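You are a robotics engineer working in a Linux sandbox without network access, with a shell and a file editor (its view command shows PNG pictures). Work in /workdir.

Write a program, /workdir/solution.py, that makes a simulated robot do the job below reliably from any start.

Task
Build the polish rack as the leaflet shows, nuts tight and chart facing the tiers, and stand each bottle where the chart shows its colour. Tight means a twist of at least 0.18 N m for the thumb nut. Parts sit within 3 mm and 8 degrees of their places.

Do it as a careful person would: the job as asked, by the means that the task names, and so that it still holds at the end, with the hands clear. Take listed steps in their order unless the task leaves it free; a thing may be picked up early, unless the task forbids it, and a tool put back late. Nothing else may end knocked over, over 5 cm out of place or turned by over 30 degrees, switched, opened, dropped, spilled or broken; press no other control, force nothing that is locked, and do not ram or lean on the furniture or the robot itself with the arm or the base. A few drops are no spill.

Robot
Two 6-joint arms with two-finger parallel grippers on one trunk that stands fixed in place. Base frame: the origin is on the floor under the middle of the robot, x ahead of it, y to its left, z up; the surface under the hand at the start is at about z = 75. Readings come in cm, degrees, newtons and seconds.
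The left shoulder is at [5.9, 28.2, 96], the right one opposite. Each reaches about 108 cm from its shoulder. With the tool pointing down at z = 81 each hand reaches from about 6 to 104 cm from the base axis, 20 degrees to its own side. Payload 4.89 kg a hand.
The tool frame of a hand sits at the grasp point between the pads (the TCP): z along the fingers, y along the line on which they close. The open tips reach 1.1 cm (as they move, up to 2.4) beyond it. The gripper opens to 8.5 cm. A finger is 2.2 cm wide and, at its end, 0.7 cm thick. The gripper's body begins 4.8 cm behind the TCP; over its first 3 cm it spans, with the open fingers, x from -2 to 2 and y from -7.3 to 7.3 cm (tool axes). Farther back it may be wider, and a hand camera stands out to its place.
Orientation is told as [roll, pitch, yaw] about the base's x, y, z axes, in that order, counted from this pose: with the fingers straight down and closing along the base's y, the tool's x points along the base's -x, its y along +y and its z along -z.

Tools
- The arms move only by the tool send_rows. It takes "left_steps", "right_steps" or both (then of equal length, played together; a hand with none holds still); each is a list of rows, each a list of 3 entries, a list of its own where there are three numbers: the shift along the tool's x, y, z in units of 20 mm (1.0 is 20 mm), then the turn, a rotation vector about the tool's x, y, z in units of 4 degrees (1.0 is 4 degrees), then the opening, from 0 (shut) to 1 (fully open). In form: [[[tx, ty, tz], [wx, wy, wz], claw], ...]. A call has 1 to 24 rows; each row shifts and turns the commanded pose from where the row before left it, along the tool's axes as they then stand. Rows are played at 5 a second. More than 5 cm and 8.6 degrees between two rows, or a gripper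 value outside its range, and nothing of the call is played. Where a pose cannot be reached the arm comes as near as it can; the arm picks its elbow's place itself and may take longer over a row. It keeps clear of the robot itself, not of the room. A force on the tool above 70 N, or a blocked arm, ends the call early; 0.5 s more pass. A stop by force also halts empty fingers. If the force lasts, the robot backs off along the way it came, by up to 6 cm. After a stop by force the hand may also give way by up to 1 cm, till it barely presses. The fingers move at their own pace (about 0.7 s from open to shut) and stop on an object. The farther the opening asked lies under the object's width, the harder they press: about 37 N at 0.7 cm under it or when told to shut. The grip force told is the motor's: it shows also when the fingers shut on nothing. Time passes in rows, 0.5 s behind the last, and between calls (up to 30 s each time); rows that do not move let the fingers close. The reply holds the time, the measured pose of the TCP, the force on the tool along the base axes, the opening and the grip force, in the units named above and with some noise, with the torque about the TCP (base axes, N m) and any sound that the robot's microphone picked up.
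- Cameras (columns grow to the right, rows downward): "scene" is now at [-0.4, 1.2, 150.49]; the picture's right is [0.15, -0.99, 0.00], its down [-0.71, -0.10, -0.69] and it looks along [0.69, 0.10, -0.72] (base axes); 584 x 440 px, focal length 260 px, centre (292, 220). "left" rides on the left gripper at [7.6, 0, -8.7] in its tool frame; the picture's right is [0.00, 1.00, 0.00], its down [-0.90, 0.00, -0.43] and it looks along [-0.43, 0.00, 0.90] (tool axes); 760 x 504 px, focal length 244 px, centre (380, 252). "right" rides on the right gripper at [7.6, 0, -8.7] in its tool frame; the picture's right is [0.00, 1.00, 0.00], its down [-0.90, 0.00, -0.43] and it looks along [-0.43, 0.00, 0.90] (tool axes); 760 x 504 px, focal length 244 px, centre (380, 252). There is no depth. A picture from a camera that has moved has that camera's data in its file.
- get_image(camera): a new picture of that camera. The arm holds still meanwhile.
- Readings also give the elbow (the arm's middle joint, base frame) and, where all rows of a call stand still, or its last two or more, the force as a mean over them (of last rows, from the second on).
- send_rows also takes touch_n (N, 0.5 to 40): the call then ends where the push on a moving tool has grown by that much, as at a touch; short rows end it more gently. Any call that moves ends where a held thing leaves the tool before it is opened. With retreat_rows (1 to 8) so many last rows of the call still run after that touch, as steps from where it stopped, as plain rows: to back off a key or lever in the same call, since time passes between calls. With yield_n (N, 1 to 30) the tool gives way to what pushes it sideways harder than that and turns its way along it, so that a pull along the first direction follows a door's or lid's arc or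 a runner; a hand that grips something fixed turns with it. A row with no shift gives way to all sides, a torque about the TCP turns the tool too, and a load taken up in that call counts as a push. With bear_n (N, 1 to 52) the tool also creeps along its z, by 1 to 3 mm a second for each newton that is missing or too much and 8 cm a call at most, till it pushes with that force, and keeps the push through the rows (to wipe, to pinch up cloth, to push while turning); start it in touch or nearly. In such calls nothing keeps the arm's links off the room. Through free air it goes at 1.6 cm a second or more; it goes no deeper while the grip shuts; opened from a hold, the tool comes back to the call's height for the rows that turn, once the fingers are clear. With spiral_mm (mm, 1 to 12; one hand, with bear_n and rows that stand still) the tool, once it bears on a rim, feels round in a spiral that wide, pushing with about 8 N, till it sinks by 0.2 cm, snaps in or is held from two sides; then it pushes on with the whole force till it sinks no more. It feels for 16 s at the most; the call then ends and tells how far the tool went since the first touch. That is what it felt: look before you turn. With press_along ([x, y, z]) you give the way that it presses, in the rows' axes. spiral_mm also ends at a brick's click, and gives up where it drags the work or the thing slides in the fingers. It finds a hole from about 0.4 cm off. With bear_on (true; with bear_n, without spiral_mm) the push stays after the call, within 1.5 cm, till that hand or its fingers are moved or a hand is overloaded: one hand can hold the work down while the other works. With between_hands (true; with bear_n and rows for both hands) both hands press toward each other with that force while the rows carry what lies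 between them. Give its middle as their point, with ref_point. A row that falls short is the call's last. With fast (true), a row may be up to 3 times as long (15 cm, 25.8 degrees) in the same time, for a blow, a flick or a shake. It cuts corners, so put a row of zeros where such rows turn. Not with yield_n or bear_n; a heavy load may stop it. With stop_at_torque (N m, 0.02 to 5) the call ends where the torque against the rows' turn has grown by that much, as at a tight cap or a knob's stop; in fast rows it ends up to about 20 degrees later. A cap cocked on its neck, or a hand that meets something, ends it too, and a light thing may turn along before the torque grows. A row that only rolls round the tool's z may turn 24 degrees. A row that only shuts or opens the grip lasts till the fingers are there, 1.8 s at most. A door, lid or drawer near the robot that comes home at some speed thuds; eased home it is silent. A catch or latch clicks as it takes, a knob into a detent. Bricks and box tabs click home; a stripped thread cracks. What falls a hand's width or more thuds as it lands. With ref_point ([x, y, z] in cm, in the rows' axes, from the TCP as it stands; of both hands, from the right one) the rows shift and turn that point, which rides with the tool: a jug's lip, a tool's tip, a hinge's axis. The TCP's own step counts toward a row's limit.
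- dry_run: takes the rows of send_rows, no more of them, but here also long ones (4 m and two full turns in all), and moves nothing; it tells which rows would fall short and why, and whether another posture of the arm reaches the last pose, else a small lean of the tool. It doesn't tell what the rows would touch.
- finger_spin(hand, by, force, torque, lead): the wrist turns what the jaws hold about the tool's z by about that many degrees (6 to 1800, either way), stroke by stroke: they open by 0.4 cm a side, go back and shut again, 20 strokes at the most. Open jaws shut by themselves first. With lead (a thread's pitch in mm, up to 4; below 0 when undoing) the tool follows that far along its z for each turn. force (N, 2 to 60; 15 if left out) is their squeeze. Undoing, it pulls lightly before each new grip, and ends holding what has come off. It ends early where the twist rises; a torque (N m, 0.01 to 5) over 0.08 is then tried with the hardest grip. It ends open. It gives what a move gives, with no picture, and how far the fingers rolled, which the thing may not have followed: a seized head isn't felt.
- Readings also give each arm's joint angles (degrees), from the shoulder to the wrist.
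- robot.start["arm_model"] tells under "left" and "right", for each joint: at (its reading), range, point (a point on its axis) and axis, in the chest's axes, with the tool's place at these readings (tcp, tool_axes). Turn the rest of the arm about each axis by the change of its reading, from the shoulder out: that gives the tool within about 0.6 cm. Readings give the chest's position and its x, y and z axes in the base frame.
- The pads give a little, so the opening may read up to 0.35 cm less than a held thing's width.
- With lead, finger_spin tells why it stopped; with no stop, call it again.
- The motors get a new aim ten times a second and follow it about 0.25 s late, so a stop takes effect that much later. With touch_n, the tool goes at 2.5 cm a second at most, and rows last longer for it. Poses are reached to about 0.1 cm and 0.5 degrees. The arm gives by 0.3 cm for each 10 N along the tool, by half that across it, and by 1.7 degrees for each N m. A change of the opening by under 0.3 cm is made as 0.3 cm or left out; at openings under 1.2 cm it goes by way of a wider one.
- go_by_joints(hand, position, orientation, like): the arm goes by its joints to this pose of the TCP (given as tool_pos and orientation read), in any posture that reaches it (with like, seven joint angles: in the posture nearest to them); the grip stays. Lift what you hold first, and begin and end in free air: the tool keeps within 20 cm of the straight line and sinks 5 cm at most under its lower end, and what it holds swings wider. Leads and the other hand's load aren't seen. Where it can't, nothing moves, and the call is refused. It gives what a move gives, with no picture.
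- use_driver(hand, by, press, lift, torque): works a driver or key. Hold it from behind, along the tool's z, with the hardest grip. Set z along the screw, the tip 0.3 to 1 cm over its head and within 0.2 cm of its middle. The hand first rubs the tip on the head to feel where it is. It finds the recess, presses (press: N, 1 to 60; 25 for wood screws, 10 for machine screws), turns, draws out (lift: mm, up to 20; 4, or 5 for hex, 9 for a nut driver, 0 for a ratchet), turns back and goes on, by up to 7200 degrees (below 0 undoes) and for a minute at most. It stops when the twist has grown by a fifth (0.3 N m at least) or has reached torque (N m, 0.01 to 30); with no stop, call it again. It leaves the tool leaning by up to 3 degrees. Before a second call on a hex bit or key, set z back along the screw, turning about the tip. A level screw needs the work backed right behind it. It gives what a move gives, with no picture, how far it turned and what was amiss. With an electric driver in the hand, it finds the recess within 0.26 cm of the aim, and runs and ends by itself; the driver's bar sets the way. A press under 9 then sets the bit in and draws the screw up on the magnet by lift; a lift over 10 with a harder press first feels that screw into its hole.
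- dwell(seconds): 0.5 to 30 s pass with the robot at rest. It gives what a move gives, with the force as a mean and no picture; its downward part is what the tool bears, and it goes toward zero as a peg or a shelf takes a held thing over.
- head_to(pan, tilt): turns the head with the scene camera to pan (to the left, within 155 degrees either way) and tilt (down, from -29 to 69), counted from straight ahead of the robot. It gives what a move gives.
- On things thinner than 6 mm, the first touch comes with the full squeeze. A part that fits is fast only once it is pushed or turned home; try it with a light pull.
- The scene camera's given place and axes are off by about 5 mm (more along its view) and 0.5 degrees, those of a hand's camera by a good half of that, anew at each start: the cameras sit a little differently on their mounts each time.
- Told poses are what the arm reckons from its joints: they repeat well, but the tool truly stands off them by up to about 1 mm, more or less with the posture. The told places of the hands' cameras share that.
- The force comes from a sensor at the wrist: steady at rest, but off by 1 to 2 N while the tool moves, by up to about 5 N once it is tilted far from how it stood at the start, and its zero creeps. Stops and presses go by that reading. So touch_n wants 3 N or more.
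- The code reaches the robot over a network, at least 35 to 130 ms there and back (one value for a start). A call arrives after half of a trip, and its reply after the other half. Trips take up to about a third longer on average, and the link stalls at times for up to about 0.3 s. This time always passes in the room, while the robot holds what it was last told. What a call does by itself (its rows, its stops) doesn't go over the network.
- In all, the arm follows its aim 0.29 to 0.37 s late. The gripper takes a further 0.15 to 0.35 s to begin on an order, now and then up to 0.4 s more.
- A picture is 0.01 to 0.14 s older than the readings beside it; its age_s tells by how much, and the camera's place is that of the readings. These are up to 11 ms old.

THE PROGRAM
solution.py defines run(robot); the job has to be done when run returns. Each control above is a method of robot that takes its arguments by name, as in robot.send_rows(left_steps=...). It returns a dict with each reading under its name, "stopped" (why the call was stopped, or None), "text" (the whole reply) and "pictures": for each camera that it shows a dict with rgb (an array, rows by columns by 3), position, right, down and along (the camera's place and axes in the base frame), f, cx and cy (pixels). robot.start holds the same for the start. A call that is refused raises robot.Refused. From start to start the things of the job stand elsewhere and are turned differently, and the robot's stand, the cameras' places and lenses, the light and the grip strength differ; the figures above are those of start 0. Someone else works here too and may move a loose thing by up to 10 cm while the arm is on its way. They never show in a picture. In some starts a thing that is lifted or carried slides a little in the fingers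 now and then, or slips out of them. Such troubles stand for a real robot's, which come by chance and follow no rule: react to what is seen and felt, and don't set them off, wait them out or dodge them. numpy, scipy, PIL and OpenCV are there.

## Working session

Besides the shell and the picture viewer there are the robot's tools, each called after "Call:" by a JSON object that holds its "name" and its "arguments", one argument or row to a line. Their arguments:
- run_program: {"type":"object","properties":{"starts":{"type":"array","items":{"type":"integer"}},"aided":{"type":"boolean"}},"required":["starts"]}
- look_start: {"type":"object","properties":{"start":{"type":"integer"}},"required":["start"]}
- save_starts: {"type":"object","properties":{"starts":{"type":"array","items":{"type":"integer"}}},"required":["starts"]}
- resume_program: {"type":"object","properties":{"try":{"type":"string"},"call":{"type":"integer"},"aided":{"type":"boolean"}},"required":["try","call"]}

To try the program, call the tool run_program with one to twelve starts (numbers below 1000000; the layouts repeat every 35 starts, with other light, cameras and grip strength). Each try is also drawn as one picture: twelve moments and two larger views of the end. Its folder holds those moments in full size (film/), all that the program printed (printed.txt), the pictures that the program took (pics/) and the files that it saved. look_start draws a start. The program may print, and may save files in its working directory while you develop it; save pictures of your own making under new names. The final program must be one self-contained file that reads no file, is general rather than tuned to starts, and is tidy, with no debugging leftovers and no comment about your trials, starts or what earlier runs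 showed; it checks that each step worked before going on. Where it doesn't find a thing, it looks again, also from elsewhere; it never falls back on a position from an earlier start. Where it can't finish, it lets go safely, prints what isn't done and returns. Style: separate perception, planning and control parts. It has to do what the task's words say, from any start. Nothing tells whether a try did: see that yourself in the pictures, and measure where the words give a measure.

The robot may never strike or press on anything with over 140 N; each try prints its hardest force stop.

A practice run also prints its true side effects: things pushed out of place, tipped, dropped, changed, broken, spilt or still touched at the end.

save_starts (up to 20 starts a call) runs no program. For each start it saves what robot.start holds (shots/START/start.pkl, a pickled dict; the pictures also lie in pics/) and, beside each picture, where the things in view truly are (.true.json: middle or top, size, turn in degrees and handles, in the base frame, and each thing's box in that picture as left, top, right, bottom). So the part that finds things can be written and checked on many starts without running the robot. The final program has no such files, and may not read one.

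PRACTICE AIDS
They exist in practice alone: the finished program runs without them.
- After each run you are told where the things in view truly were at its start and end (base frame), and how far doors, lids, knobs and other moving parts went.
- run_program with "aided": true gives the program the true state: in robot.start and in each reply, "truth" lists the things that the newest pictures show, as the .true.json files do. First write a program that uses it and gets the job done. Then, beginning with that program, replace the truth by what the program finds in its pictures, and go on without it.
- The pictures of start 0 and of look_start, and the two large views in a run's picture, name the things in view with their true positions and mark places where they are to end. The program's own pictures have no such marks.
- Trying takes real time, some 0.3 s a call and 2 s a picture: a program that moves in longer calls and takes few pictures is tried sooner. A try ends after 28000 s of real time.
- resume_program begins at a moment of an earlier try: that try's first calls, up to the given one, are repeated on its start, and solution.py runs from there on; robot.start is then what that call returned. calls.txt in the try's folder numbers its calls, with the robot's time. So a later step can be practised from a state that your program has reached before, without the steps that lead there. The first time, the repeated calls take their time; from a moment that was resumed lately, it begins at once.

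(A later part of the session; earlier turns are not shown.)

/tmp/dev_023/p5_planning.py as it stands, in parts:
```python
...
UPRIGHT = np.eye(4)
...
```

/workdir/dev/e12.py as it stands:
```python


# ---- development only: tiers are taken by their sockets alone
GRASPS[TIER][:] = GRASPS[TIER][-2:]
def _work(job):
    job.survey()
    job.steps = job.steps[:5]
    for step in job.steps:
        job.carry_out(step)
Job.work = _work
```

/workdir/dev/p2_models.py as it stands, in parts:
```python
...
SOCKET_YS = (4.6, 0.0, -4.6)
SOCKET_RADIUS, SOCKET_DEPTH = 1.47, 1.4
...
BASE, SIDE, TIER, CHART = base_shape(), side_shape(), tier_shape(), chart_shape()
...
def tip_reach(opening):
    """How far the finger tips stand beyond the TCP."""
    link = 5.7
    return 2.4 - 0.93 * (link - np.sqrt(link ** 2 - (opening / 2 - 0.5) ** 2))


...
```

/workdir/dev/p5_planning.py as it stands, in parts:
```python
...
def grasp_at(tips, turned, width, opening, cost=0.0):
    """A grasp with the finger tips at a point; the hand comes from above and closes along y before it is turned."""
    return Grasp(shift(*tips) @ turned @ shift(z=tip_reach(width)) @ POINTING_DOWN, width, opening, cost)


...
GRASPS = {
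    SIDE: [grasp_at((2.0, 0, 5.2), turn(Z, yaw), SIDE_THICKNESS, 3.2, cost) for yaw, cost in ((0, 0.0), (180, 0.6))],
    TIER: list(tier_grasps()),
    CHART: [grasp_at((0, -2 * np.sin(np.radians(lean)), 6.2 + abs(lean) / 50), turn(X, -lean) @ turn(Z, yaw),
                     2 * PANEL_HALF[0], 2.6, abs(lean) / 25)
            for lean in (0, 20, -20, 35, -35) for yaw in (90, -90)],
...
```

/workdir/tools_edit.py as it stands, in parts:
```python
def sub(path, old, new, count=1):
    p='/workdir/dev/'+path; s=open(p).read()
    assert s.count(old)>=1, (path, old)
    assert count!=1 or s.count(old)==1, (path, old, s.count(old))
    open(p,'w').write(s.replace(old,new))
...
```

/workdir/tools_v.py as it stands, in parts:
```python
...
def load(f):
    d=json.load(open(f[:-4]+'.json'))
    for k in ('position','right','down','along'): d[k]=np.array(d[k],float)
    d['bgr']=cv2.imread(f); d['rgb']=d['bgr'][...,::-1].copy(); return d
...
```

```bash
cd /workdir; cat > tmp/w1.py <<'E'
import pickle
for n in ['240','243','248','264']:
    t=pickle.load(open(f'runs/024_start{n}/tape.pkl','rb'))
    print(n)
    for i,(name,kw,r) in enumerate(t):
        if name=='send_rows' and isinstance(r,dict):
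            for s in ('left','right'):
                rows=kw.get(s+'_steps')
                if rows and rows[-1][2]<0.2 and 1.5<r[s+'_gripper_width']<5:
                    print('  ',i,s,round(rows[-1][2],2),r[s+'_gripper_width'],r[s+'_grip_force'],r[s+'_ft_force'],r[s+'_tool_pos'][2])
E
python3 tmp/w1.py | head -70; sed -n 150,260p dev/p5_planning.py; grep -n "SOCKET" dev/p2_models.py
```

```text
240
   75 left 0.14 1.65 17.5 [-0.1, 0.4, -0.2] 79.13
   92 left 0.14 1.65 18.1 [-0.2, 0.6, 0.7] 79.13
   109 left 0.14 1.65 17.4 [0.1, 1.0, -0.5] 79.1
   126 left 0.14 1.65 17.8 [-0.1, 0.4, 1.8] 79.11
   143 left 0.14 1.65 17.4 [1.0, 0.5, 0.0] 79.19
   160 left 0.14 1.65 17.4 [0.8, 0.6, 0.7] 79.15
   177 left 0.14 1.65 17.2 [0.5, 0.9, -0.1] 79.15
   194 left 0.14 1.65 17.4 [0.4, 0.2, -0.1] 79.16
   211 left 0.14 1.65 17.7 [0.5, 0.4, -0.3] 79.12
243
   98 left 0.14 1.63 16.6 [0.2, -0.4, 0.2] 79.1
   115 left 0.14 1.63 16.7 [-0.1, 0.1, 1.0] 79.17
   132 left 0.14 1.63 16.1 [0.6, 0.1, 0.8] 79.12
   149 left 0.14 1.63 15.9 [0.3, 0.2, 0.0] 79.08
   166 left 0.14 1.63 16.4 [0.0, 0.1, 0.6] 79.09
   183 left 0.14 1.63 16.0 [0.1, 0.4, 0.4] 79.13
   200 left 0.14 1.63 16.4 [-0.5, 0.5, 1.3] 79.16
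   217 left 0.14 1.63 16.3 [-0.3, 0.3, 0.3] 79.09
   234 left 0.14 1.63 16.1 [-0.2, 1.0, 0.2] 79.16
248
   39 right 0.02 1.64 40.0 [-0.1, 0.1, -0.4] 79.73
   40 right 0.02 1.64 40.6 [0.1, 0.2, -1.7] 82.25
   42 right 0.02 1.64 41.1 [-0.7, 1.3, 1.9] 86.76
   44 right 0.02 1.64 40.9 [-0.6, 1.7, 2.4] 85.13
   45 right 0.02 1.64 40.7 [-0.4, 2.0, 3.2] 82.73
   89 left 0.14 1.64 20.2 [-0.6, 0.6, 0.5] 79.22
   106 left 0.14 1.64 20.0 [-0.3, -0.3, -0.3] 79.14
   123 left 0.14 1.64 19.6 [-0.4, 0.4, 0.4] 79.18
   140 left 0.14 1.64 20.1 [-0.1, 0.7, -0.1] 79.12
   157 left 0.14 1.64 19.9 [-0.4, 0.6, 1.0] 79.18
   174 left 0.14 1.64 19.5 [-0.5, 0.9, -0.3] 79.14
   191 left 0.14 1.64 19.1 [0.0, 0.6, 0.8] 79.2
   208 left 0.14 1.64 20.2 [-0.7, 0.7, -0.4] 79.1
   225 left 0.14 1.64 19.5 [-0.7, 0.6, -0.8] 79.22
264
   75 left 0.14 1.64 18.4 [0.5, -0.3, 0.4] 79.22
   92 left 0.14 1.64 18.9 [0.5, -0.9, 0.2] 79.16
   109 left 0.14 1.64 18.1 [0.5, -0.1, -0.3] 79.16
   126 left 0.14 1.64 18.0 [0.2, -0.4, 1.0] 79.13
   143 left 0.14 1.64 18.5 [0.2, -0.3, 0.3] 79.2
   160 left 0.14 1.64 18.1 [0.3, -0.2, 0.2] 79.15
   177 left 0.14 1.64 18.6 [0.2, -0.4, 0.3] 79.15
   194 left 0.14 1.64 18.5 [0.4, 0.6, 0.1] 79.11
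   211 left 0.14 1.64 19.0 [0.1, -0.3, 0.8] 79.2
                return Route(up, across + down, end)
    return None


def plan_route(kinematics, joints, start, goal, opening, obstacles, load=None):
    """A clear route, or None; near the end of the arm's reach it may lead by gates nearer to the shoulder."""
    def gates(pose):
        to_shoulder = unit((kinematics.points[0] - place_of(pose)) * (1, 1, 0))
        poses = [shift(*9 * direction) @ pose for direction in (to_shoulder, -X)]
        return [[]] + [[gate] for gate in poses if hand_clearance([gate], opening, obstacles, load) > 0.5]

    def route_through(stops):
        route = plan_hop(kinematics, joints, *stops[:2], opening, obstacles, load)
        for first, second in itertools.pairwise(stops[1:]):
            hop = route and plan_hop(kinematics, route.joints, first, second, opening, obstacles, load)
            route = hop and Route(route.up, [*route.onward, first, *hop.up, *hop.onward], hop.joints)
        return route

    ways = [[start, *leaving, *arriving, goal] for leaving, arriving in itertools.product(gates(start), gates(goal))]
    return next(filter(None, map(route_through, sorted(ways, key=len))), None)


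@dataclass(frozen=True, eq=False)
class Grasp:
    """The tool's pose in a part's axes, the part's width there, and the opening with which the hand comes."""
    tool: np.ndarray
    width: float
    opening: float
    cost: float


def grasp_at(tips, turned, width, opening, cost=0.0):
    """A grasp with the finger tips at a point; the hand comes from above and closes along y before it is turned."""
    return Grasp(shift(*tips) @ turned @ shift(z=tip_reach(width)) @ POINTING_DOWN, width, opening, cost)


def bottle_grasps():
    """Grasps on the cap or the body, along the bottle or aslant; a lean below zero is toward the camera."""
    leans = {-12: 0.0, 0: 0.05, 12: 0.2, -25: 0.3, 25: 0.4, -45: 0.6, -60: 0.8, 45: 0.9, 60: 1.0, -75: 1.2, 75: 1.3,
             -90: 1.4, 90: 1.5}
    # Each hold is (lowest height of the tips, radius there, reach beyond the axis, spare opening, cost).
    holds = (4.4, CAP_RADIUS, 0.85, 1.5, 0.0), (4.4, CAP_RADIUS, 0.6, 0.8, 0.6), (1.8, BOTTLE_RADIUS, 0.85, 1.0, 1.0)
    for (lean, cost), (lowest, radius, beyond, spare, extra) in itertools.product(leans.items(), holds):
        sine, cosine = np.sin(np.radians(abs(lean))), np.cos(np.radians(lean))
        aside = (beyond - 1.1 * cosine) * -np.sign(lean) * (abs(lean) > 30)
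        yield grasp_at((aside, 0, lowest + 1.1 * sine), turn(Y, lean), 2 * radius, 2 * radius + spare, cost + extra)


def tier_grasps():
    """Grasps across the tier and, for one that has no room at its flanks, on the web between two sockets."""
    for y, z, opening in itertools.product((0, 2.3, -2.3, 4.6, -4.6), (0.45, 0.9), (5.8, 5.0)):
        cost = abs(y) / 4 + 2 * (z - 0.45) + 0.6 * (5.8 - opening)
        yield grasp_at((0, y, z), turn(Z, 90), 2 * TIER_HALF[0], opening, cost)
    web = SOCKET_YS[0] - 2 * np.sqrt(SOCKET_RADIUS ** 2 - 1.1 ** 2)
    for y in (2.3, -2.3):
        yield grasp_at((0, y, 0.9), UPRIGHT, web, web + 1.1, cost=3.0)


def turning_grasps(shape, point, first, second, width, opening, angles):
    """Grasps that bring a part from one way of lying into another; each is given by what then points up in its axes.

    The hand comes from between the two directions, by the angles from the first, with its tips at the point or as near
    to it as the floor allows.
    """
    closing, points = unit(np.cross(first, second)), surface_points(shape)
    for angle, sign in itertools.product(angles, (1, -1)):
        back = turn(closing, angle)[:3, :3] @ first
        tips = np.array(point, float)
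        for up in (first, second):
            tips += up * max(0, (points @ up).min() + 0.2 + 1.1 * np.linalg.norm(np.cross(back, up)) - tips @ up)
        turned = pose_from_axes((0, 0, 0), np.cross(sign * closing, back), sign * closing, back)
        grasp = grasp_at(tips, turned, width, opening, abs(angle - 45) / 40)
        ways = [shift(*rise * up) @ grasp.tool for up in (first, second) for rise in (0, 2, 4, 7) if back @ up > 0.3]
        if gap_to(Item(shape, np.eye(4)), swept_points(ways, opening)) > 0.1:
            yield grasp


def fallen_chart_grasps():
    """Grasps across the panel, which stand the chart up, and grasps on the bar, which only move it."""
    for fall in FALLS[CHART]:
        yield from turning_grasps(CHART, (0, 0, 4.5), Z, fall[2, :3], 2 * PANEL_HALF[1], FULL_OPENING, (45, 62, 90))
    for sign, (x, y, angles) in itertools.product((1, -1), ((0.45, 0, [0]), (-0.6, 6, (0, 30)), (-0.6, -6, (0, -30)))):
        yield from turning_grasps(CHART, (sign * x, y, 0.4), sign * X, Y, BAR_HEIGHT, 2.4, angles)


GRASPS = {
    SIDE: [grasp_at((2.0, 0, 5.2), turn(Z, yaw), SIDE_THICKNESS, 3.2, cost) for yaw, cost in ((0, 0.0), (180, 0.6))],
    TIER: list(tier_grasps()),
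    CHART: [grasp_at((0, -2 * np.sin(np.radians(lean)), 6.2 + abs(lean) / 50), turn(X, -lean) @ turn(Z, yaw),
                     2 * PANEL_HALF[0], 2.6, abs(lean) / 25)
            for lean in (0, 20, -20, 35, -35) for yaw in (90, -90)],
    NUT: [grasp_at((0, 0, 0.7), UPRIGHT, 2.65, opening, cost) for opening, cost in ((4.0, 0.0), (3.4, 0.5))],
    BOTTLE: list(bottle_grasps()),
}
TURNING_GRASPS = {
    SIDE: [grasp for up in (Y, -Y) for point, width, opening in (((6.9, 0, 10.6), 2.6, 4.2), ((4.6, 0, 6.4), 7.2, 8.4))
           for grasp in turning_grasps(SIDE, point, Z, up, width, opening, (45, 55, 62))],
    TIER: [grasp for up, width in ((Z, 2 * TIER_HALF[0]), (X, TIER_HEIGHT)) for sign in (1, -1)
           for grasp in turning_grasps(TIER, (0, 5, 1), sign * up, Y, width, width + 1.5, (30, 45))],
    CHART: list(fallen_chart_grasps()),
    NUT: [grasp for up, z in ((Z, 0.8), (-Z, 1.8))
          for grasp in turning_grasps(NUT, (-0.5, 0, z), up, X, 2.65, 3.8, (32, 45, 60, 90))],
    BOTTLE: [],
}
SPINS = {SIDE: [0], CHART: [0], TIER: [0, 180], NUT: range(0, 360, 15), BOTTLE: range(0, 360, 15)}
NUT_SWING = 45
LIFT, HOVER, STANDOFF = 2.5, 4.0, 5.5
# A part that cannot be stood upright in one go is first put down in one of these turns.
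HALFWAY = {BOTTLE: [turn(Y, -90)], NUT: [turn(Y, -90)], TIER: [turn(X, 90)], CHART: FALLS[CHART], SIDE: []}


118:SOCKET_YS = (4.6, 0.0, -4.6)
119:SOCKET_RADIUS, SOCKET_DEPTH = 1.47, 1.4
174:    for y in SOCKET_YS:
175:        shape.add_circle(np.array([0, y, TIER_HEIGHT]), SOCKET_RADIUS, 36)
176:        shape.sockets.append(np.array([0, y, TIER_HEIGHT - SOCKET_DEPTH]))
321:        least = np.maximum(least, np.minimum(SOCKET_RADIUS - np.linalg.norm(offset[:, :2], axis=1), offset[:, 2]))
```

```bash
cd /workdir; grep -n "def take" -A45 dev/p6_control.py
```

```text
179:    def take(self, item, grasp):
180-        """Goes straight down to the item, grips it and lifts it a little."""
181-        tool, above = item.pose @ grasp.tool, self.aim
182-        self.move(tool, spacing=1.0, touch_n=5)
183-        x, _, z, _, pitch, _ = step_between(tool, self.pose)
184-        if np.hypot(x, z) > 0.6:
185-            self.move(above, spacing=2.0)
186-            raise Setback(f"the fingers met something on their way to the {item}")
187-        self.set_opening(grasp.width - self.SQUEEZE)
188-        if not -0.42 < self.opening - grasp.width < 0.3:
189-            self.set_opening(grasp.opening)
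190-            self.move(above, spacing=2.0)
191-            raise Setback(f"the fingers did not shut on the {item}")
192-        hold = inverse(grasp.tool @ pose_from_step([x, 0, z, 0, pitch, 0]))
193-        self.load = Load(item, grasp, item.pose, hold, hold)
194-        self.rise(LIFT, spacing=0.7)
195-
196-    def height_over(self, pose):
197-        """How far the held part is above a pose."""
198-        return float(self.load.item.place[2] - pose[2, 3])
199-
200-    def lower_to(self, pose, entry, beyond=0.15, touch=4):
201-        """Brings the held part over the pose, above its entry, and lowers it; returns whether it has touched."""
202-        tool = pose @ inverse(self.load.hold)
203-        above, near = raised(tool, entry + 2.0), raised(tool, entry + 0.4)
204-        self.move(above, spacing=1.0)
205-        path = line_between(self.aim, near, spacing=0.5) + line_between(near, raised(tool, -beyond), spacing=0.25)
206-        return bool(self.follow(path, touch_n=touch))
207-
208-    def insert(self, seat, joint, spiral):
209-        """Lowers the held part into its seat and pushes it home; returns whether it has entered."""
210-        self.lower_to(seat, joint.entry)
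211-        if self.height_over(seat) > joint.entered:
212-            self.press_down(max(joint.push, 8), 3, spiral_mm=spiral)
213-        for force in (joint.push, 1.5 * joint.push) if joint.push else ():
214-            self.press_down(force, 6)
215-            if not 0.25 < self.height_over(seat) < joint.entered:
216-                break
217-        return self.height_over(seat) < joint.entered
218-
219-    def let_go(self, rise=STANDOFF):
220-        opening = max(self.load.grasp.opening, self.opening + 0.8)
221-        self.load = None
222-        self.set_opening(opening)
223-        self.rise(rise)
224-
```

```bash
cd /workdir; python3 - <<'E'
from tools_edit import sub
sub('dev/p5_planning.py','''    web = SOCKET_YS[0] - 2 * np.sqrt(SOCKET_RADIUS ** 2 - 1.1 ** 2)
    for y in (2.3, -2.3):
        yield grasp_at((0, y, 0.9), UPRIGHT, web, web + 1.1, cost=3.0)''','''    web = SOCKET_YS[0] - 2 * SOCKET_RADIUS
    for y in (2.3, -2.3):
        yield grasp_at((0, y, 0.9), UPRIGHT, web, web + 2.1, cost=3.0)''')
E
./build.sh dev/elog.py dev/e12.py; cat tmp/fake.py | head -30; grep -n "SQUEEZE" dev/p6_control.py; grep -n "def tip_reach" -A6 dev/p*.py
```

```text
2805 solution.py
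exec(open('/workdir/devlib.py').read())
import types
SH={s.name:s for s in (BASE,SIDE,TIER,CHART,NUT,BOTTLE,*FIXTURES)}
class Fake:
    class Refused(Exception): pass
    def __init__(s,n):
        s.start=pickle.load(open(f'/workdir/shots/{n}/start.pkl','rb')); s.t=0; s.calls=0; s.pics=0; s.width=None; s.strokes=0; s.tw=0
        s.arms={k:Arm(Link(s),k) for k in ('left','right')}; s.P={k:a.pose for k,a in s.arms.items()}; s.J={k:a.joints for k,a in s.arms.items()}; s.O={'left':8.5,'right':8.5}
    def get_image(s,camera): s.pics+=1; s.t+=0.1; return {'pictures':{camera:None}}
    def send_rows(s,**kw):
        k='left' if 'left_steps' in kw else 'right'; rows=kw[k+'_steps']; assert 1<=len(rows)<=24; s.calls+=1; stopped=None; s.t+=0.6
        for t,w,o in rows:
            t=np.array(t)*2; w=np.array(w)*4
            assert np.linalg.norm(t)<=5 and (np.linalg.norm(w)<=8.6 or (np.abs(w[:2]).max()<1e-3 and abs(w[2])<=24 and np.abs(t[:2]).max()<1e-3)),(t,w)
            assert 0<=o<=1
            s.P[k]=s.P[k]@pose_from_step(np.r_[t,np.radians(w)]); j=s.arms[k].kinematics.solve(s.P[k],s.J[k])
            if j is None: print('  IK FAIL',k,s.P[k][:3,3])
            else: s.J[k]=j
            s.t+=max(0.2,np.linalg.norm(t)/2.5*('touch_n' in kw))+0.6*(abs(o*8.5-s.O[k])>0.01 and not t.any() and np.abs(w).max()<1e-3); s.O[k]=o*8.5
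        if 'stop_at_torque' in kw:
            s.strokes+=1; s.tw=0
            if s.strokes%26==0: stopped='torque'; s.tw=1e-9
        elif s.tw and len(rows)==2: s.tw+=0.08
        R=(s.P[k]@POINTING_DOWN)[:3,:3]; ja=np.array(s.start[k+'_joint angles'],float); ja[s.arms[k].kinematics.moving]=s.J[k]
        return {'stopped':stopped,k+'_tool_pos':s.P[k][:3,3],k+'_orientation':Rotation.from_matrix(R).as_euler('xyz',degrees=True),k+'_joint angles':ja,k+'_gripper_width':max(s.O[k],s.width or 0),k+'_ft_torque':[0,0,s.tw]}
Arm.view_of=lambda self,p: types.SimpleNamespace(tool=self.pose,hide=lambda p:0)
Scene.confirm=lambda *a:True; Scene.unseen=lambda *a,**k:[]; Scene.track_rack=lambda *a:True
def fit_held(item,*a): item.support=1
sighting=lambda *a,**k:1
_lt=Arm.lower_to
71:    SQUEEZE = 1.5
187:        self.set_opening(grasp.width - self.SQUEEZE)
dev/p2_models.py:248:def tip_reach(opening):
dev/p2_models.py-249-    """How far the finger tips stand beyond the TCP."""
dev/p2_models.py-250-    link = 5.7
dev/p2_models.py-251-    return 2.4 - 0.93 * (link - np.sqrt(link ** 2 - (opening / 2 - 0.5) ** 2))
dev/p2_models.py-252-
dev/p2_models.py-253-
dev/p2_models.py-254-def finger_blocks(opening):Traceback (most recent call last):
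  File "<stdin>", line 2, in <module>
  File "/workdir/tools_edit.py", line 3, in sub
    p='/workdir/dev/'+path; s=open(p).read()
                              ~~~~^^^
FileNotFoundError: [Errno 2] No such file or directory: '/workdir/dev/dev/p5_planning.py'
```

```bash
cd /workdir; python3 - <<'E'
from tools_edit import sub
sub('p5_planning.py','''    web = SOCKET_YS[0] - 2 * np.sqrt(SOCKET_RADIUS ** 2 - 1.1 ** 2)
    for y in (2.3, -2.3):
        yield grasp_at((0, y, 0.9), UPRIGHT, web, web + 1.1, cost=3.0)''','''    web = SOCKET_YS[0] - 2 * SOCKET_RADIUS
    for y in (2.3, -2.3):
        yield grasp_at((0, y, 0.9), UPRIGHT, web, web + 2.1, cost=3.0)''')
E
./build.sh dev/elog.py dev/e12.py; cat > tmp/w2.py <<'E'
exec(open('/workdir/devlib.py').read())
for g in GRASPS[TIER][-2:]:
    print(g.width,g.opening,g.tool[:3,3], tip_reach(g.width), tip_reach(g.opening))
E
python3 tmp/w2.py; sed -n 300,345p dev/p2_models.py; grep -n "def stance_gap" -A25 dev/p5_planning.py
```

```text
2805 solution.py
1.6599999999999997 3.76 [0.        2.3       3.2911086] 2.3911085958245417 2.24229519277282
1.6599999999999997 3.76 [ 0.        -2.3        3.2911086] 2.3911085958245417 2.24229519277282
@functools.cache
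def surface_points(shape):
    """Points on a part's surface, in its own axes."""
    boxes = [box_points(low, high, 1.2) for low, high in shape.boxes]
    rings = [centre + ring_points(radius, z, 8) for centre, profile in shape.lathes for z, radius in profile]
    return np.concatenate(boxes + rings)


def gap_to(item, points):
    """The least distance from the points to the item; below zero where one lies inside."""
    local = transform(inverse(item.pose), points)
    gaps = [np.abs(local - (low + high) / 2) - (high - low) / 2 for low, high in item.shape.boxes]
    for centre, profile in item.shape.lathes:
        radial = np.linalg.norm((local - centre)[:, :2], axis=1)
        for (bottom, lower), (top, upper) in zip(profile, profile[1:]):
            gaps.append(np.column_stack([radial - max(lower, upper),
                                         np.abs(local[:, 2] - (bottom + top) / 2) - (top - bottom) / 2]))
    distances = [np.linalg.norm(np.maximum(gap, 0), axis=1) + np.minimum(gap.max(axis=1), 0) for gap in gaps]
    least = np.min(distances, axis=0)
    for floor in item.shape.sockets:
        offset = local - floor
        least = np.maximum(least, np.minimum(SOCKET_RADIUS - np.linalg.norm(offset[:, :2], axis=1), offset[:, 2]))
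    return float(least.min())


@functools.cache
def bounding_ball(shape):
    points = surface_points(shape)
    middle = (points.min(axis=0) + points.max(axis=0)) / 2
    return middle, float(np.linalg.norm(points - middle, axis=1).max())


def at_rest(shape, turned):
    """The pose of a part, turned so, that has its lowest point at height zero and its middle over the origin."""
    x, y, _ = transform(turned, bounding_ball(shape)[0])
    return shift(-x, -y, -transform(turned, surface_points(shape))[:, 2].min()) @ turned


def clearance(points, obstacles, enough=3.0):
    """The least gap between the points and the obstacles; it is not told beyond what is enough."""
    least = enough
    for item in obstacles:
        middle, radius = bounding_ball(item.shape)
        near = points[((points - transform(item.pose, middle)) ** 2).sum(axis=1) < (radius + max(least, 0)) ** 2]
        if len(near):
            least = min(least, gap_to(item, near))
279:def stance_gap(tools, opening, obstacles):
280-    """The least gap to the obstacles for a hand that comes down to these poses; trays are merely not entered."""
281-    low = swept_points(tools, opening)
282-    over_floor = min(low[:, 2].min() - TABLE_Z, clearance(low, [item for item in obstacles if item.shape is TRAY]))
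283-    swept = swept_points([backed_off(tool, height) for tool in tools for height in (0.0, 1.5, 3.0, 5.0)], opening)
284-    gap = clearance(swept, [item for item in obstacles if item.shape is not TRAY], enough=2.0)
285-    return gap if over_floor > 0.15 else min(gap, 2 * over_floor - 0.3)
286-
287-
288-def hidden_share(item, tool, obstacles):
289-    """How much of the item the obstacles hide from a hand that hovers over this pose."""
290-    eye, core = place_of(raised(tool, HOVER) @ CAMERA_IN_TOOL), transform(item.pose, item.shape.core)
291-    core = np.concatenate([core, core + HOVER * Z])
292-    tall = [other for other in obstacles if other.shape in (SIDE, CHART, LEAFLET)]
293-    return np.any([np.zeros(len(core), bool), *(hidden_by(other, eye, core, 0.3) for other in tall)], axis=0).mean()
294-
295-
296-@dataclass
297-class Stance:
298-    """A part's pose as the hand takes or places it, the cost of that, and the arm's joint angles just above."""
299-    pose: np.ndarray
300-    cost: float
301-    joints: np.ndarray
302-
303-
304-@dataclass(frozen=True)
```

Call:
{"name": "run_program", "arguments": {
  "starts": [240,243,248,264],
  "aided": true
}}

```text
start 240: the program ran to its end; ended at 264 s after 119 calls; force stops 0; side effects: none; picture: runs/025_start240/film.png
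truly, at the start (base frame, cm): slotted rack base middle [69.5, 10.0, 75.8], turned -90.0 degrees; stepped side middle [68.3, 52.9, 84.4], turned -98.0 degrees; stepped side middle [67.7, 48.4, 84.4], turned -98.0 degrees; bottle tier middle [66.9, 42.6, 76.9], turned -9.0 degrees; bottle tier middle [65.9, 35.3, 76.9], turned -8.0 degrees; bottle tier middle [64.9, 28.1, 76.9], turned -7.0 degrees; gel polish bottle middle [63.3, -22.6, 79.5], turned 127.0 degrees; gel polish bottle middle [58.2, -7.6, 79.5], turned 81.0 degrees; gel polish bottle middle [73.1, -12.7, 79.5], turned -86.0 degrees; gel polish bottle middle [57.6, -21.9, 79.5], turned -169.0 degrees; gel polish bottle middle [75.4, -8.0, 79.5], turned 84.0 degrees; gel polish bottle middle [66.5, -12.7, 79.5], turned -98.0 degrees; gel polish bottle middle [59.9, -12.7, 79.5], turned -86.0 degrees; gel polish bottle middle [73.1, -18.9, 79.5], turned -74.0 degrees; gel polish bottle middle [65.9, -7.3, 79.5], turned 20.0 degrees; colour chart middle [66.5, -30.7, 81.1], turned 180.0 degrees
truly, at the end (base frame, cm): slotted rack base middle [69.4, 9.9, 75.8], turned -90.0 degrees; stepped side middle [69.4, 18.3, 83.6], turned -90.0 degrees; stepped side middle [69.4, 1.7, 83.6], turned -90.0 degrees; bottle tier middle [72.6, 9.9, 85.6], turned -90.0 degrees; bottle tier middle [68.1, 9.9, 82.4], turned -90.0 degrees; bottle tier middle [63.4, 9.9, 79.2], turned -90.0 degrees; gel polish bottle middle [63.3, -22.6, 79.5], turned 127.0 degrees; gel polish bottle middle [58.2, -7.6, 79.5], turned 81.0 degrees; gel polish bottle middle [73.1, -12.7, 79.5], turned -86.0 degrees; gel polish bottle middle [57.6, -21.9, 79.5], turned -169.0 degrees; gel polish bottle middle [75.4, -8.0, 79.5], turned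 84.0 degrees; gel polish bottle middle [66.5, -12.7, 79.5], turned -98.0 degrees; gel polish bottle middle [59.9, -12.7, 79.5], turned -86.0 degrees; gel polish bottle middle [73.1, -18.9, 79.5], turned -74.0 degrees; gel polish bottle middle [65.9, -7.3, 79.5], turned 20.0 degrees; colour chart middle [66.5, -30.7, 81.1], turned 180.0 degrees
The rack is built and all bottles stand in their places.

start 243: the program ran to its end; ended at 224 s after 119 calls; force stops 0; side effects: none; picture: runs/025_start243/film.png
truly, at the start (base frame, cm): slotted rack base middle [54.5, 10.0, 75.8], turned -90.0 degrees; stepped side middle [51.5, 51.7, 84.4], turned -90.0 degrees; stepped side middle [51.5, 47.2, 84.4], turned -90.0 degrees; bottle tier middle [57.9, 42.1, 76.9], turned -175.0 degrees; bottle tier middle [51.5, 34.0, 76.9], turned 0.0 degrees; bottle tier middle [51.5, 26.7, 76.9], turned 1.0 degrees; gel polish bottle middle [50.3, -17.9, 79.5], turned 66.0 degrees; gel polish bottle middle [51.4, -11.2, 79.5], turned 126.0 degrees; gel polish bottle middle [60.6, -12.7, 79.5], turned 61.0 degrees; gel polish bottle middle [44.9, -18.9, 79.5], turned -74.0 degrees; gel polish bottle middle [61.5, -25.7, 79.5], turned -142.0 degrees; gel polish bottle middle [55.3, -5.5, 79.5], turned -79.0 degrees; gel polish bottle middle [44.9, -12.7, 79.5], turned -86.0 degrees; gel polish bottle middle [58.1, -18.9, 79.5], turned -74.0 degrees; gel polish bottle middle [50.4, -5.5, 79.5], turned 14.0 degrees; colour chart middle [51.5, -30.7, 81.1], turned 180.0 degrees
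truly, at the end (base frame, cm): slotted rack base middle [54.5, 10.0, 75.8], turned -90.0 degrees; stepped side middle [54.6, 18.3, 83.6], turned -90.0 degrees; stepped side middle [54.5, 1.6, 83.6], turned -90.0 degrees; bottle tier middle [57.8, 9.9, 85.6], turned -90.0 degrees; bottle tier middle [53.2, 10.0, 82.4], turned 90.0 degrees; bottle tier middle [48.6, 10.0, 79.2], turned 90.0 degrees; gel polish bottle middle [50.3, -17.9, 79.5], turned 66.0 degrees; gel polish bottle middle [51.4, -11.2, 79.5], turned 126.0 degrees; gel polish bottle middle [60.6, -12.7, 79.5], turned 61.0 degrees; gel polish bottle middle [44.9, -18.9, 79.5], turned -74.0 degrees; gel polish bottle middle [61.5, -25.7, 79.5], turned -142.0 degrees; gel polish bottle middle [55.3, -5.5, 79.5], turned -79.0 degrees; gel polish bottle middle [44.9, -12.7, 79.5], turned -86.0 degrees; gel polish bottle middle [58.1, -18.9, 79.5], turned -74.0 degrees; gel polish bottle middle [50.4, -5.5, 79.5], turned 14.0 degrees; colour chart middle [51.5, -30.7, 81.1], turned 180.0 degrees
The rack is built and all bottles stand in their places.

start 248: the program ran to its end; ended at 249 s after 135 calls; force stops 0; side effects: none; picture: runs/025_start248/film.png
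truly, at the start (base frame, cm): slotted rack base middle [53.7, 1.0, 75.8], turned 1.0 degrees; stepped side middle [54.6, 41.9, 84.4], turned -88.0 degrees; stepped side middle [54.7, 37.4, 84.4], turned -88.0 degrees; bottle tier middle [57.7, 32.6, 76.9], turned -173.0 degrees; bottle tier middle [55.1, 24.3, 76.9], turned 2.0 degrees; bottle tier middle [65.4, 15.4, 76.9], turned 168.0 degrees; gel polish bottle middle [65.9, -33.9, 79.5], turned -150.0 degrees; gel polish bottle middle [50.1, -9.1, 77.2], turned -12.0 degrees; gel polish bottle middle [60.9, -22.4, 79.5], turned -19.0 degrees; gel polish bottle middle [49.9, -28.9, 79.5], turned -74.0 degrees; gel polish bottle middle [64.2, -14.0, 79.5], turned 167.0 degrees; gel polish bottle middle [55.9, -23.9, 79.5], turned 91.0 degrees; gel polish bottle middle [40.1, -24.4, 76.3], turned 96.0 degrees; gel polish bottle middle [64.7, -27.8, 79.5], turned -115.0 degrees; gel polish bottle middle [58.0, -14.8, 79.5], turned -19.0 degrees; colour chart middle [56.5, -40.7, 81.1], turned 180.0 degrees
truly, at the end (base frame, cm): slotted rack base middle [53.7, 1.0, 75.8], turned 1.0 degrees; stepped side middle [45.4, 0.8, 83.6], turned 1.0 degrees; stepped side middle [62.0, 1.0, 83.6], turned 1.0 degrees; bottle tier middle [53.7, 4.1, 85.6], turned 1.0 degrees; bottle tier middle [53.7, -0.5, 82.4], turned 0.0 degrees; bottle tier middle [53.8, -5.1, 79.2], turned 1.0 degrees; gel polish bottle middle [65.9, -33.9, 79.5], turned -150.0 degrees; gel polish bottle middle [53.7, 19.4, 79.5], turned -121.0 degrees; gel polish bottle middle [60.9, -22.4, 79.5], turned -19.0 degrees; gel polish bottle middle [49.9, -28.9, 79.5], turned -74.0 degrees; gel polish bottle middle [64.2, -14.0, 79.5], turned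 167.0 degrees; gel polish bottle middle [55.9, -23.9, 79.5], turned 91.0 degrees; gel polish bottle middle [40.1, -24.4, 76.3], turned 96.0 degrees; gel polish bottle middle [64.7, -27.8, 79.5], turned -115.0 degrees; gel polish bottle middle [58.0, -14.8, 79.5], turned -19.0 degrees; colour chart middle [56.5, -40.7, 81.1], turned 180.0 degrees
The rack is built and all bottles stand in their places.

start 264: the program ran to its end; ended at 231 s after 121 calls; force stops 0; side effects: none; picture: runs/025_start264/film.png
truly, at the start (base frame, cm): slotted rack base middle [64.4, -5.9, 75.8], turned 10.0 degrees; stepped side middle [69.9, 37.1, 84.4], turned -96.0 degrees; stepped side middle [69.5, 32.6, 84.4], turned -96.0 degrees; bottle tier middle [68.8, 26.8, 76.9], turned -7.0 degrees; bottle tier middle [68.1, 19.5, 76.9], turned -6.0 degrees; bottle tier middle [59.3, 10.3, 76.9], turned 168.0 degrees; gel polish bottle middle [67.6, -33.5, 79.5], turned 147.0 degrees; gel polish bottle middle [57.3, -20.3, 79.5], turned -7.0 degrees; gel polish bottle middle [73.1, -27.7, 79.5], turned -86.0 degrees; gel polish bottle middle [59.1, -32.8, 79.5], turned -160.0 degrees; gel polish bottle middle [73.1, -19.6, 79.5], turned 4.0 degrees; gel polish bottle middle [66.5, -27.7, 79.5], turned -98.0 degrees; gel polish bottle middle [56.1, -27.6, 79.5], turned -141.0 degrees; gel polish bottle middle [75.1, -38.1, 79.5], turned -25.0 degrees; gel polish bottle middle [66.5, -21.5, 79.5], turned -110.0 degrees; colour chart middle [66.5, -45.7, 81.1], turned 180.0 degrees
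truly, at the end (base frame, cm): slotted rack base middle [64.4, -5.9, 75.8], turned 10.0 degrees; stepped side middle [56.3, -7.3, 83.6], turned 10.0 degrees; stepped side middle [72.6, -4.5, 83.6], turned 10.0 degrees; bottle tier middle [64.0, -2.7, 85.6], turned 9.0 degrees; bottle tier middle [64.7, -7.2, 82.4], turned -170.0 degrees; bottle tier middle [65.5, -11.8, 79.2], turned 10.0 degrees; gel polish bottle middle [67.6, -33.5, 79.5], turned 147.0 degrees; gel polish bottle middle [57.3, -20.3, 79.5], turned -7.0 degrees; gel polish bottle middle [73.1, -27.7, 79.5], turned -86.0 degrees; gel polish bottle middle [59.1, -32.8, 79.5], turned -160.0 degrees; gel polish bottle middle [73.1, -19.6, 79.5], turned 4.0 degrees; gel polish bottle middle [66.5, -27.7, 79.5], turned -98.0 degrees; gel polish bottle middle [56.1, -27.6, 79.5], turned -141.0 degrees; gel polish bottle middle [75.1, -38.1, 79.5], turned -25.0 degrees; gel polish bottle middle [66.5, -21.5, 79.5], turned -110.0 degrees; colour chart middle [66.5, -45.7, 81.1], turned 180.0 degrees
The rack is built and all bottles stand in their places.
```

```bash
cd /workdir; grep -h '!!\|STOP' runs/025_start*/log.txt | cut -c1-170 | head -30; grep -h "tier\|insert\|take" runs/025_start240/log.txt | cut -c1-200 | head -40
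```

```text
[44 103s]  follow STOP stopped in row 9 (left hand): the force on the tool changed by as much F[1.0, -0.4, -1.5] M[-0.07, -0.07, 0.04] o1.21 
[48 127s]  follow STOP it fell short F[0.7, 0.3, -1.0] M[-0.04, 0.1, -0.03] o3.19 
[62 150s]  follow STOP stopped in row 9 (left hand): the force on the tool changed by as much F[0.6, 0.2, -2.5] M[-0.03, 0.08, -0.01] o1.21 
[66 174s]  follow STOP it fell short F[0.1, 0.3, -0.3] M[-0.05, 0.01, -0.03] o3.19 
[83 203s]  follow STOP it fell short F[0.6, 0.1, -1.0] M[-0.01, 0.07, -0.03] o3.76 
[100 232s]  follow STOP it fell short F[0.3, 1.0, -0.8] M[-0.13, 0.04, -0.04] o3.76 
[117 260s]  follow STOP it fell short F[0.2, 0.4, 0.1] M[-0.03, 0.03, -0.03] o3.76 
[45 100s]  follow STOP stopped in row 8 (left hand): the force on the tool changed by as much F[0.5, 0.7, -0.5] M[-0.07, -0.04, 0.05] o1.22 
[46 103s]  follow STOP stopped in row 3 (left hand): it sank and bears again, or is held from F[-0.1, 0.7, 1.5] M[-0.02, -0.01, -0.05] o1.22 
[63 130s]  follow STOP stopped in row 11 (left hand): the force on the tool changed by as muc F[0.3, 0.2, 0.1] M[0.03, 0.06, -0.02] o1.22 
[80 158s]  follow STOP stopped in row 12 (left hand): the force on the tool changed by as muc F[0.1, 0.7, 0.5] M[-0.09, 0.01, -0.01] o1.63 
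[97 186s]  follow STOP stopped in row 12 (left hand): the force on the tool changed by as muc F[-0.2, 0.6, 0.6] M[-0.06, -0.05, 0.02] o1.63 
[100 192s]  follow STOP it fell short F[0.3, 0.3, -0.1] M[-0.03, 0.03, 0.01] o3.78 
[114 214s]  follow STOP stopped in row 12 (left hand): the force on the tool changed by as muc F[0.2, 0.3, 0.6] M[0.0, 0.01, 0.01] o1.63 
[117 220s]  follow STOP it fell short F[-0.4, 0.5, -0.7] M[-0.05, -0.05, 0.0] o3.78 
[44 97s]  follow STOP stopped in row 10 (right hand): the force on the tool changed by as mu F[-0.2, 1.6, 3.2] M[-0.15, 0.24, -0.12] o1.64 
[60 124s]  follow STOP stopped in row 11 (left hand): the force on the tool changed by as muc F[-0.7, 0.4, 0.1] M[-0.05, -0.23, -0.02] o1.20 
[63 130s]  follow STOP it fell short F[-0.2, 1.2, -0.4] M[-0.18, -0.01, 0.0] o3.21 
[77 152s]  follow STOP stopped in row 11 (left hand): the force on the tool changed by as muc F[-0.9, 0.8, 1.0] M[-0.05, -0.09, 0.02] o1.20 
[80 157s]  follow STOP it fell short F[-0.2, 0.4, -0.6] M[-0.07, -0.02, 0.0] o3.21 
[98 187s]  follow STOP it fell short F[0.0, 0.5, 0.5] M[-0.08, 0.01, -0.01] o3.72 
[112 210s]  follow STOP stopped in row 12 (left hand): the force on the tool changed by as muc F[-0.3, 0.7, 0.1] M[-0.11, -0.13, -0.01] o1.64 
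[115 214s]  follow STOP it fell short F[-0.2, 0.1, -1.0] M[0.0, -0.02, -0.02] o3.72 
[133 244s]  follow STOP it fell short F[0.6, 0.2, 0.0] M[-0.03, 0.11, -0.02] o3.72 
[45 101s]  follow STOP stopped in row 11 (left hand): the force on the tool changed by as muc F[0.8, -0.2, 0.2] M[-0.01, 0.08, 0.02] o1.20 
[48 106s]  follow STOP it fell short F[-0.2, -0.7, -0.6] M[0.11, -0.04, -0.03] o3.25 
[62 129s]  follow STOP stopped in row 11 (left hand): the force on the tool changed by as muc F[1.2, 0.0, 1.0] M[0.0, 0.19, 0.02] o1.20 
[65 134s]  follow STOP it fell short F[0.2, -0.2, 0.3] M[0.03, 0.02, 0.01] o3.25 
[80 159s]  follow STOP stopped in row 12 (left hand): the force on the tool changed by as muc F[0.1, -0.2, 0.3] M[0.03, -0.1, 0.01] o1.64 
[83 164s]  follow STOP it fell short F[0.2, -0.1, -1.1] M[0.02, 0.04, 0.0] o3.76 
    tier [64.99, 28.11, 75.9] [-0.0, -0.0, 83.18] s=1.00
    tier [65.98, 35.33, 75.9] [-0.0, 0.0, 82.15] s=1.00
    tier [66.98, 42.57, 75.9] [-0.0, -0.0, 81.17] s=0.99
[39 94s]  take F[0.1, -0.1, -1.2] M[0.04, 0.01, -0.01] o1.21 
[46 123s]  insert True off [-0.1, 0.0, -0.08, -0.71, -0.38, -0.03] 
[57 142s]  take F[0.4, -0.2, -1.4] M[0.04, 0.06, -0.01] o1.21 
[64 170s]  insert True off [-0.11, 0.07, -0.11, -0.48, -0.49, 0.08] 
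[67 174s] >attempt ===== bottom tier
[67 174s]  plan tier [64.99, 28.11, 75.9] [-0.0, -0.0, 83.18] s=1.00 left c=3.0 w=1.7 ['yaw 83 lean 0 gap 2.0', 'yaw -1 lean 0 gap 2.0'] 
[71 180s]  confirm True tier [64.98, 28.11, 75.9] [-0.0, -0.0, 83.18] s=1.00 moved [0.0, 0.01, -0.0, -0.0, -0.0, 0.0] 
[75 188s]  take F[-0.1, 0.6, -1.1] M[-0.07, -0.01, -0.03] o1.65 
[81 199s]  insert True off [0.01, -0.04, -0.04, -0.06, -0.0, 0.04] 
[84 203s]  sighting tier 0.86 
[84 203s] >attempt ===== middle tier
[84 203s]  plan tier [65.98, 35.33, 75.9] [-0.0, 0.0, 82.15] s=1.00 left c=3.0 w=1.7 ['yaw 82 lean 0 gap 2.0', 'yaw -0 lean 0 gap 2.0'] 
[88 208s]  confirm True tier [65.97, 35.36, 75.9] [-0.0, -0.0, 82.19] s=1.00 moved [0.02, 0.02, 0.0, -0.0, -0.0, 0.04] 
[92 216s]  take F[0.0, 0.1, -1.7] M[-0.01, 0.01, -0.03] o1.65 
[98 228s]  insert True off [0.03, -0.01, -0.01, -0.21, 0.07, -0.14] 
[101 232s]  sighting tier 0.87 
[101 232s] >attempt ===== top tier
[101 232s]  plan tier [66.98, 42.57, 75.9] [-0.0, -0.0, 81.17] s=0.99 left c=3.0 w=1.7 ['yaw 81 lean 0 gap 2.0', 'yaw -0 lean 0 gap 1.3'] 
[105 237s]  confirm True tier [66.99, 42.59, 75.9] [-0.0, -0.0, 81.21] s=0.99 moved [0.02, -0.01, 0.0, -0.0, -0.0, 0.05] 
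[109 245s]  take F[1.1, 0.0, -2.1] M[0.01, 0.17, -0.03] o1.65 
[115 256s]  insert True off [0.08, -0.02, -0.06, -0.11, -0.02, 0.14] 
[118 260s]  sighting tier 0.84 
```

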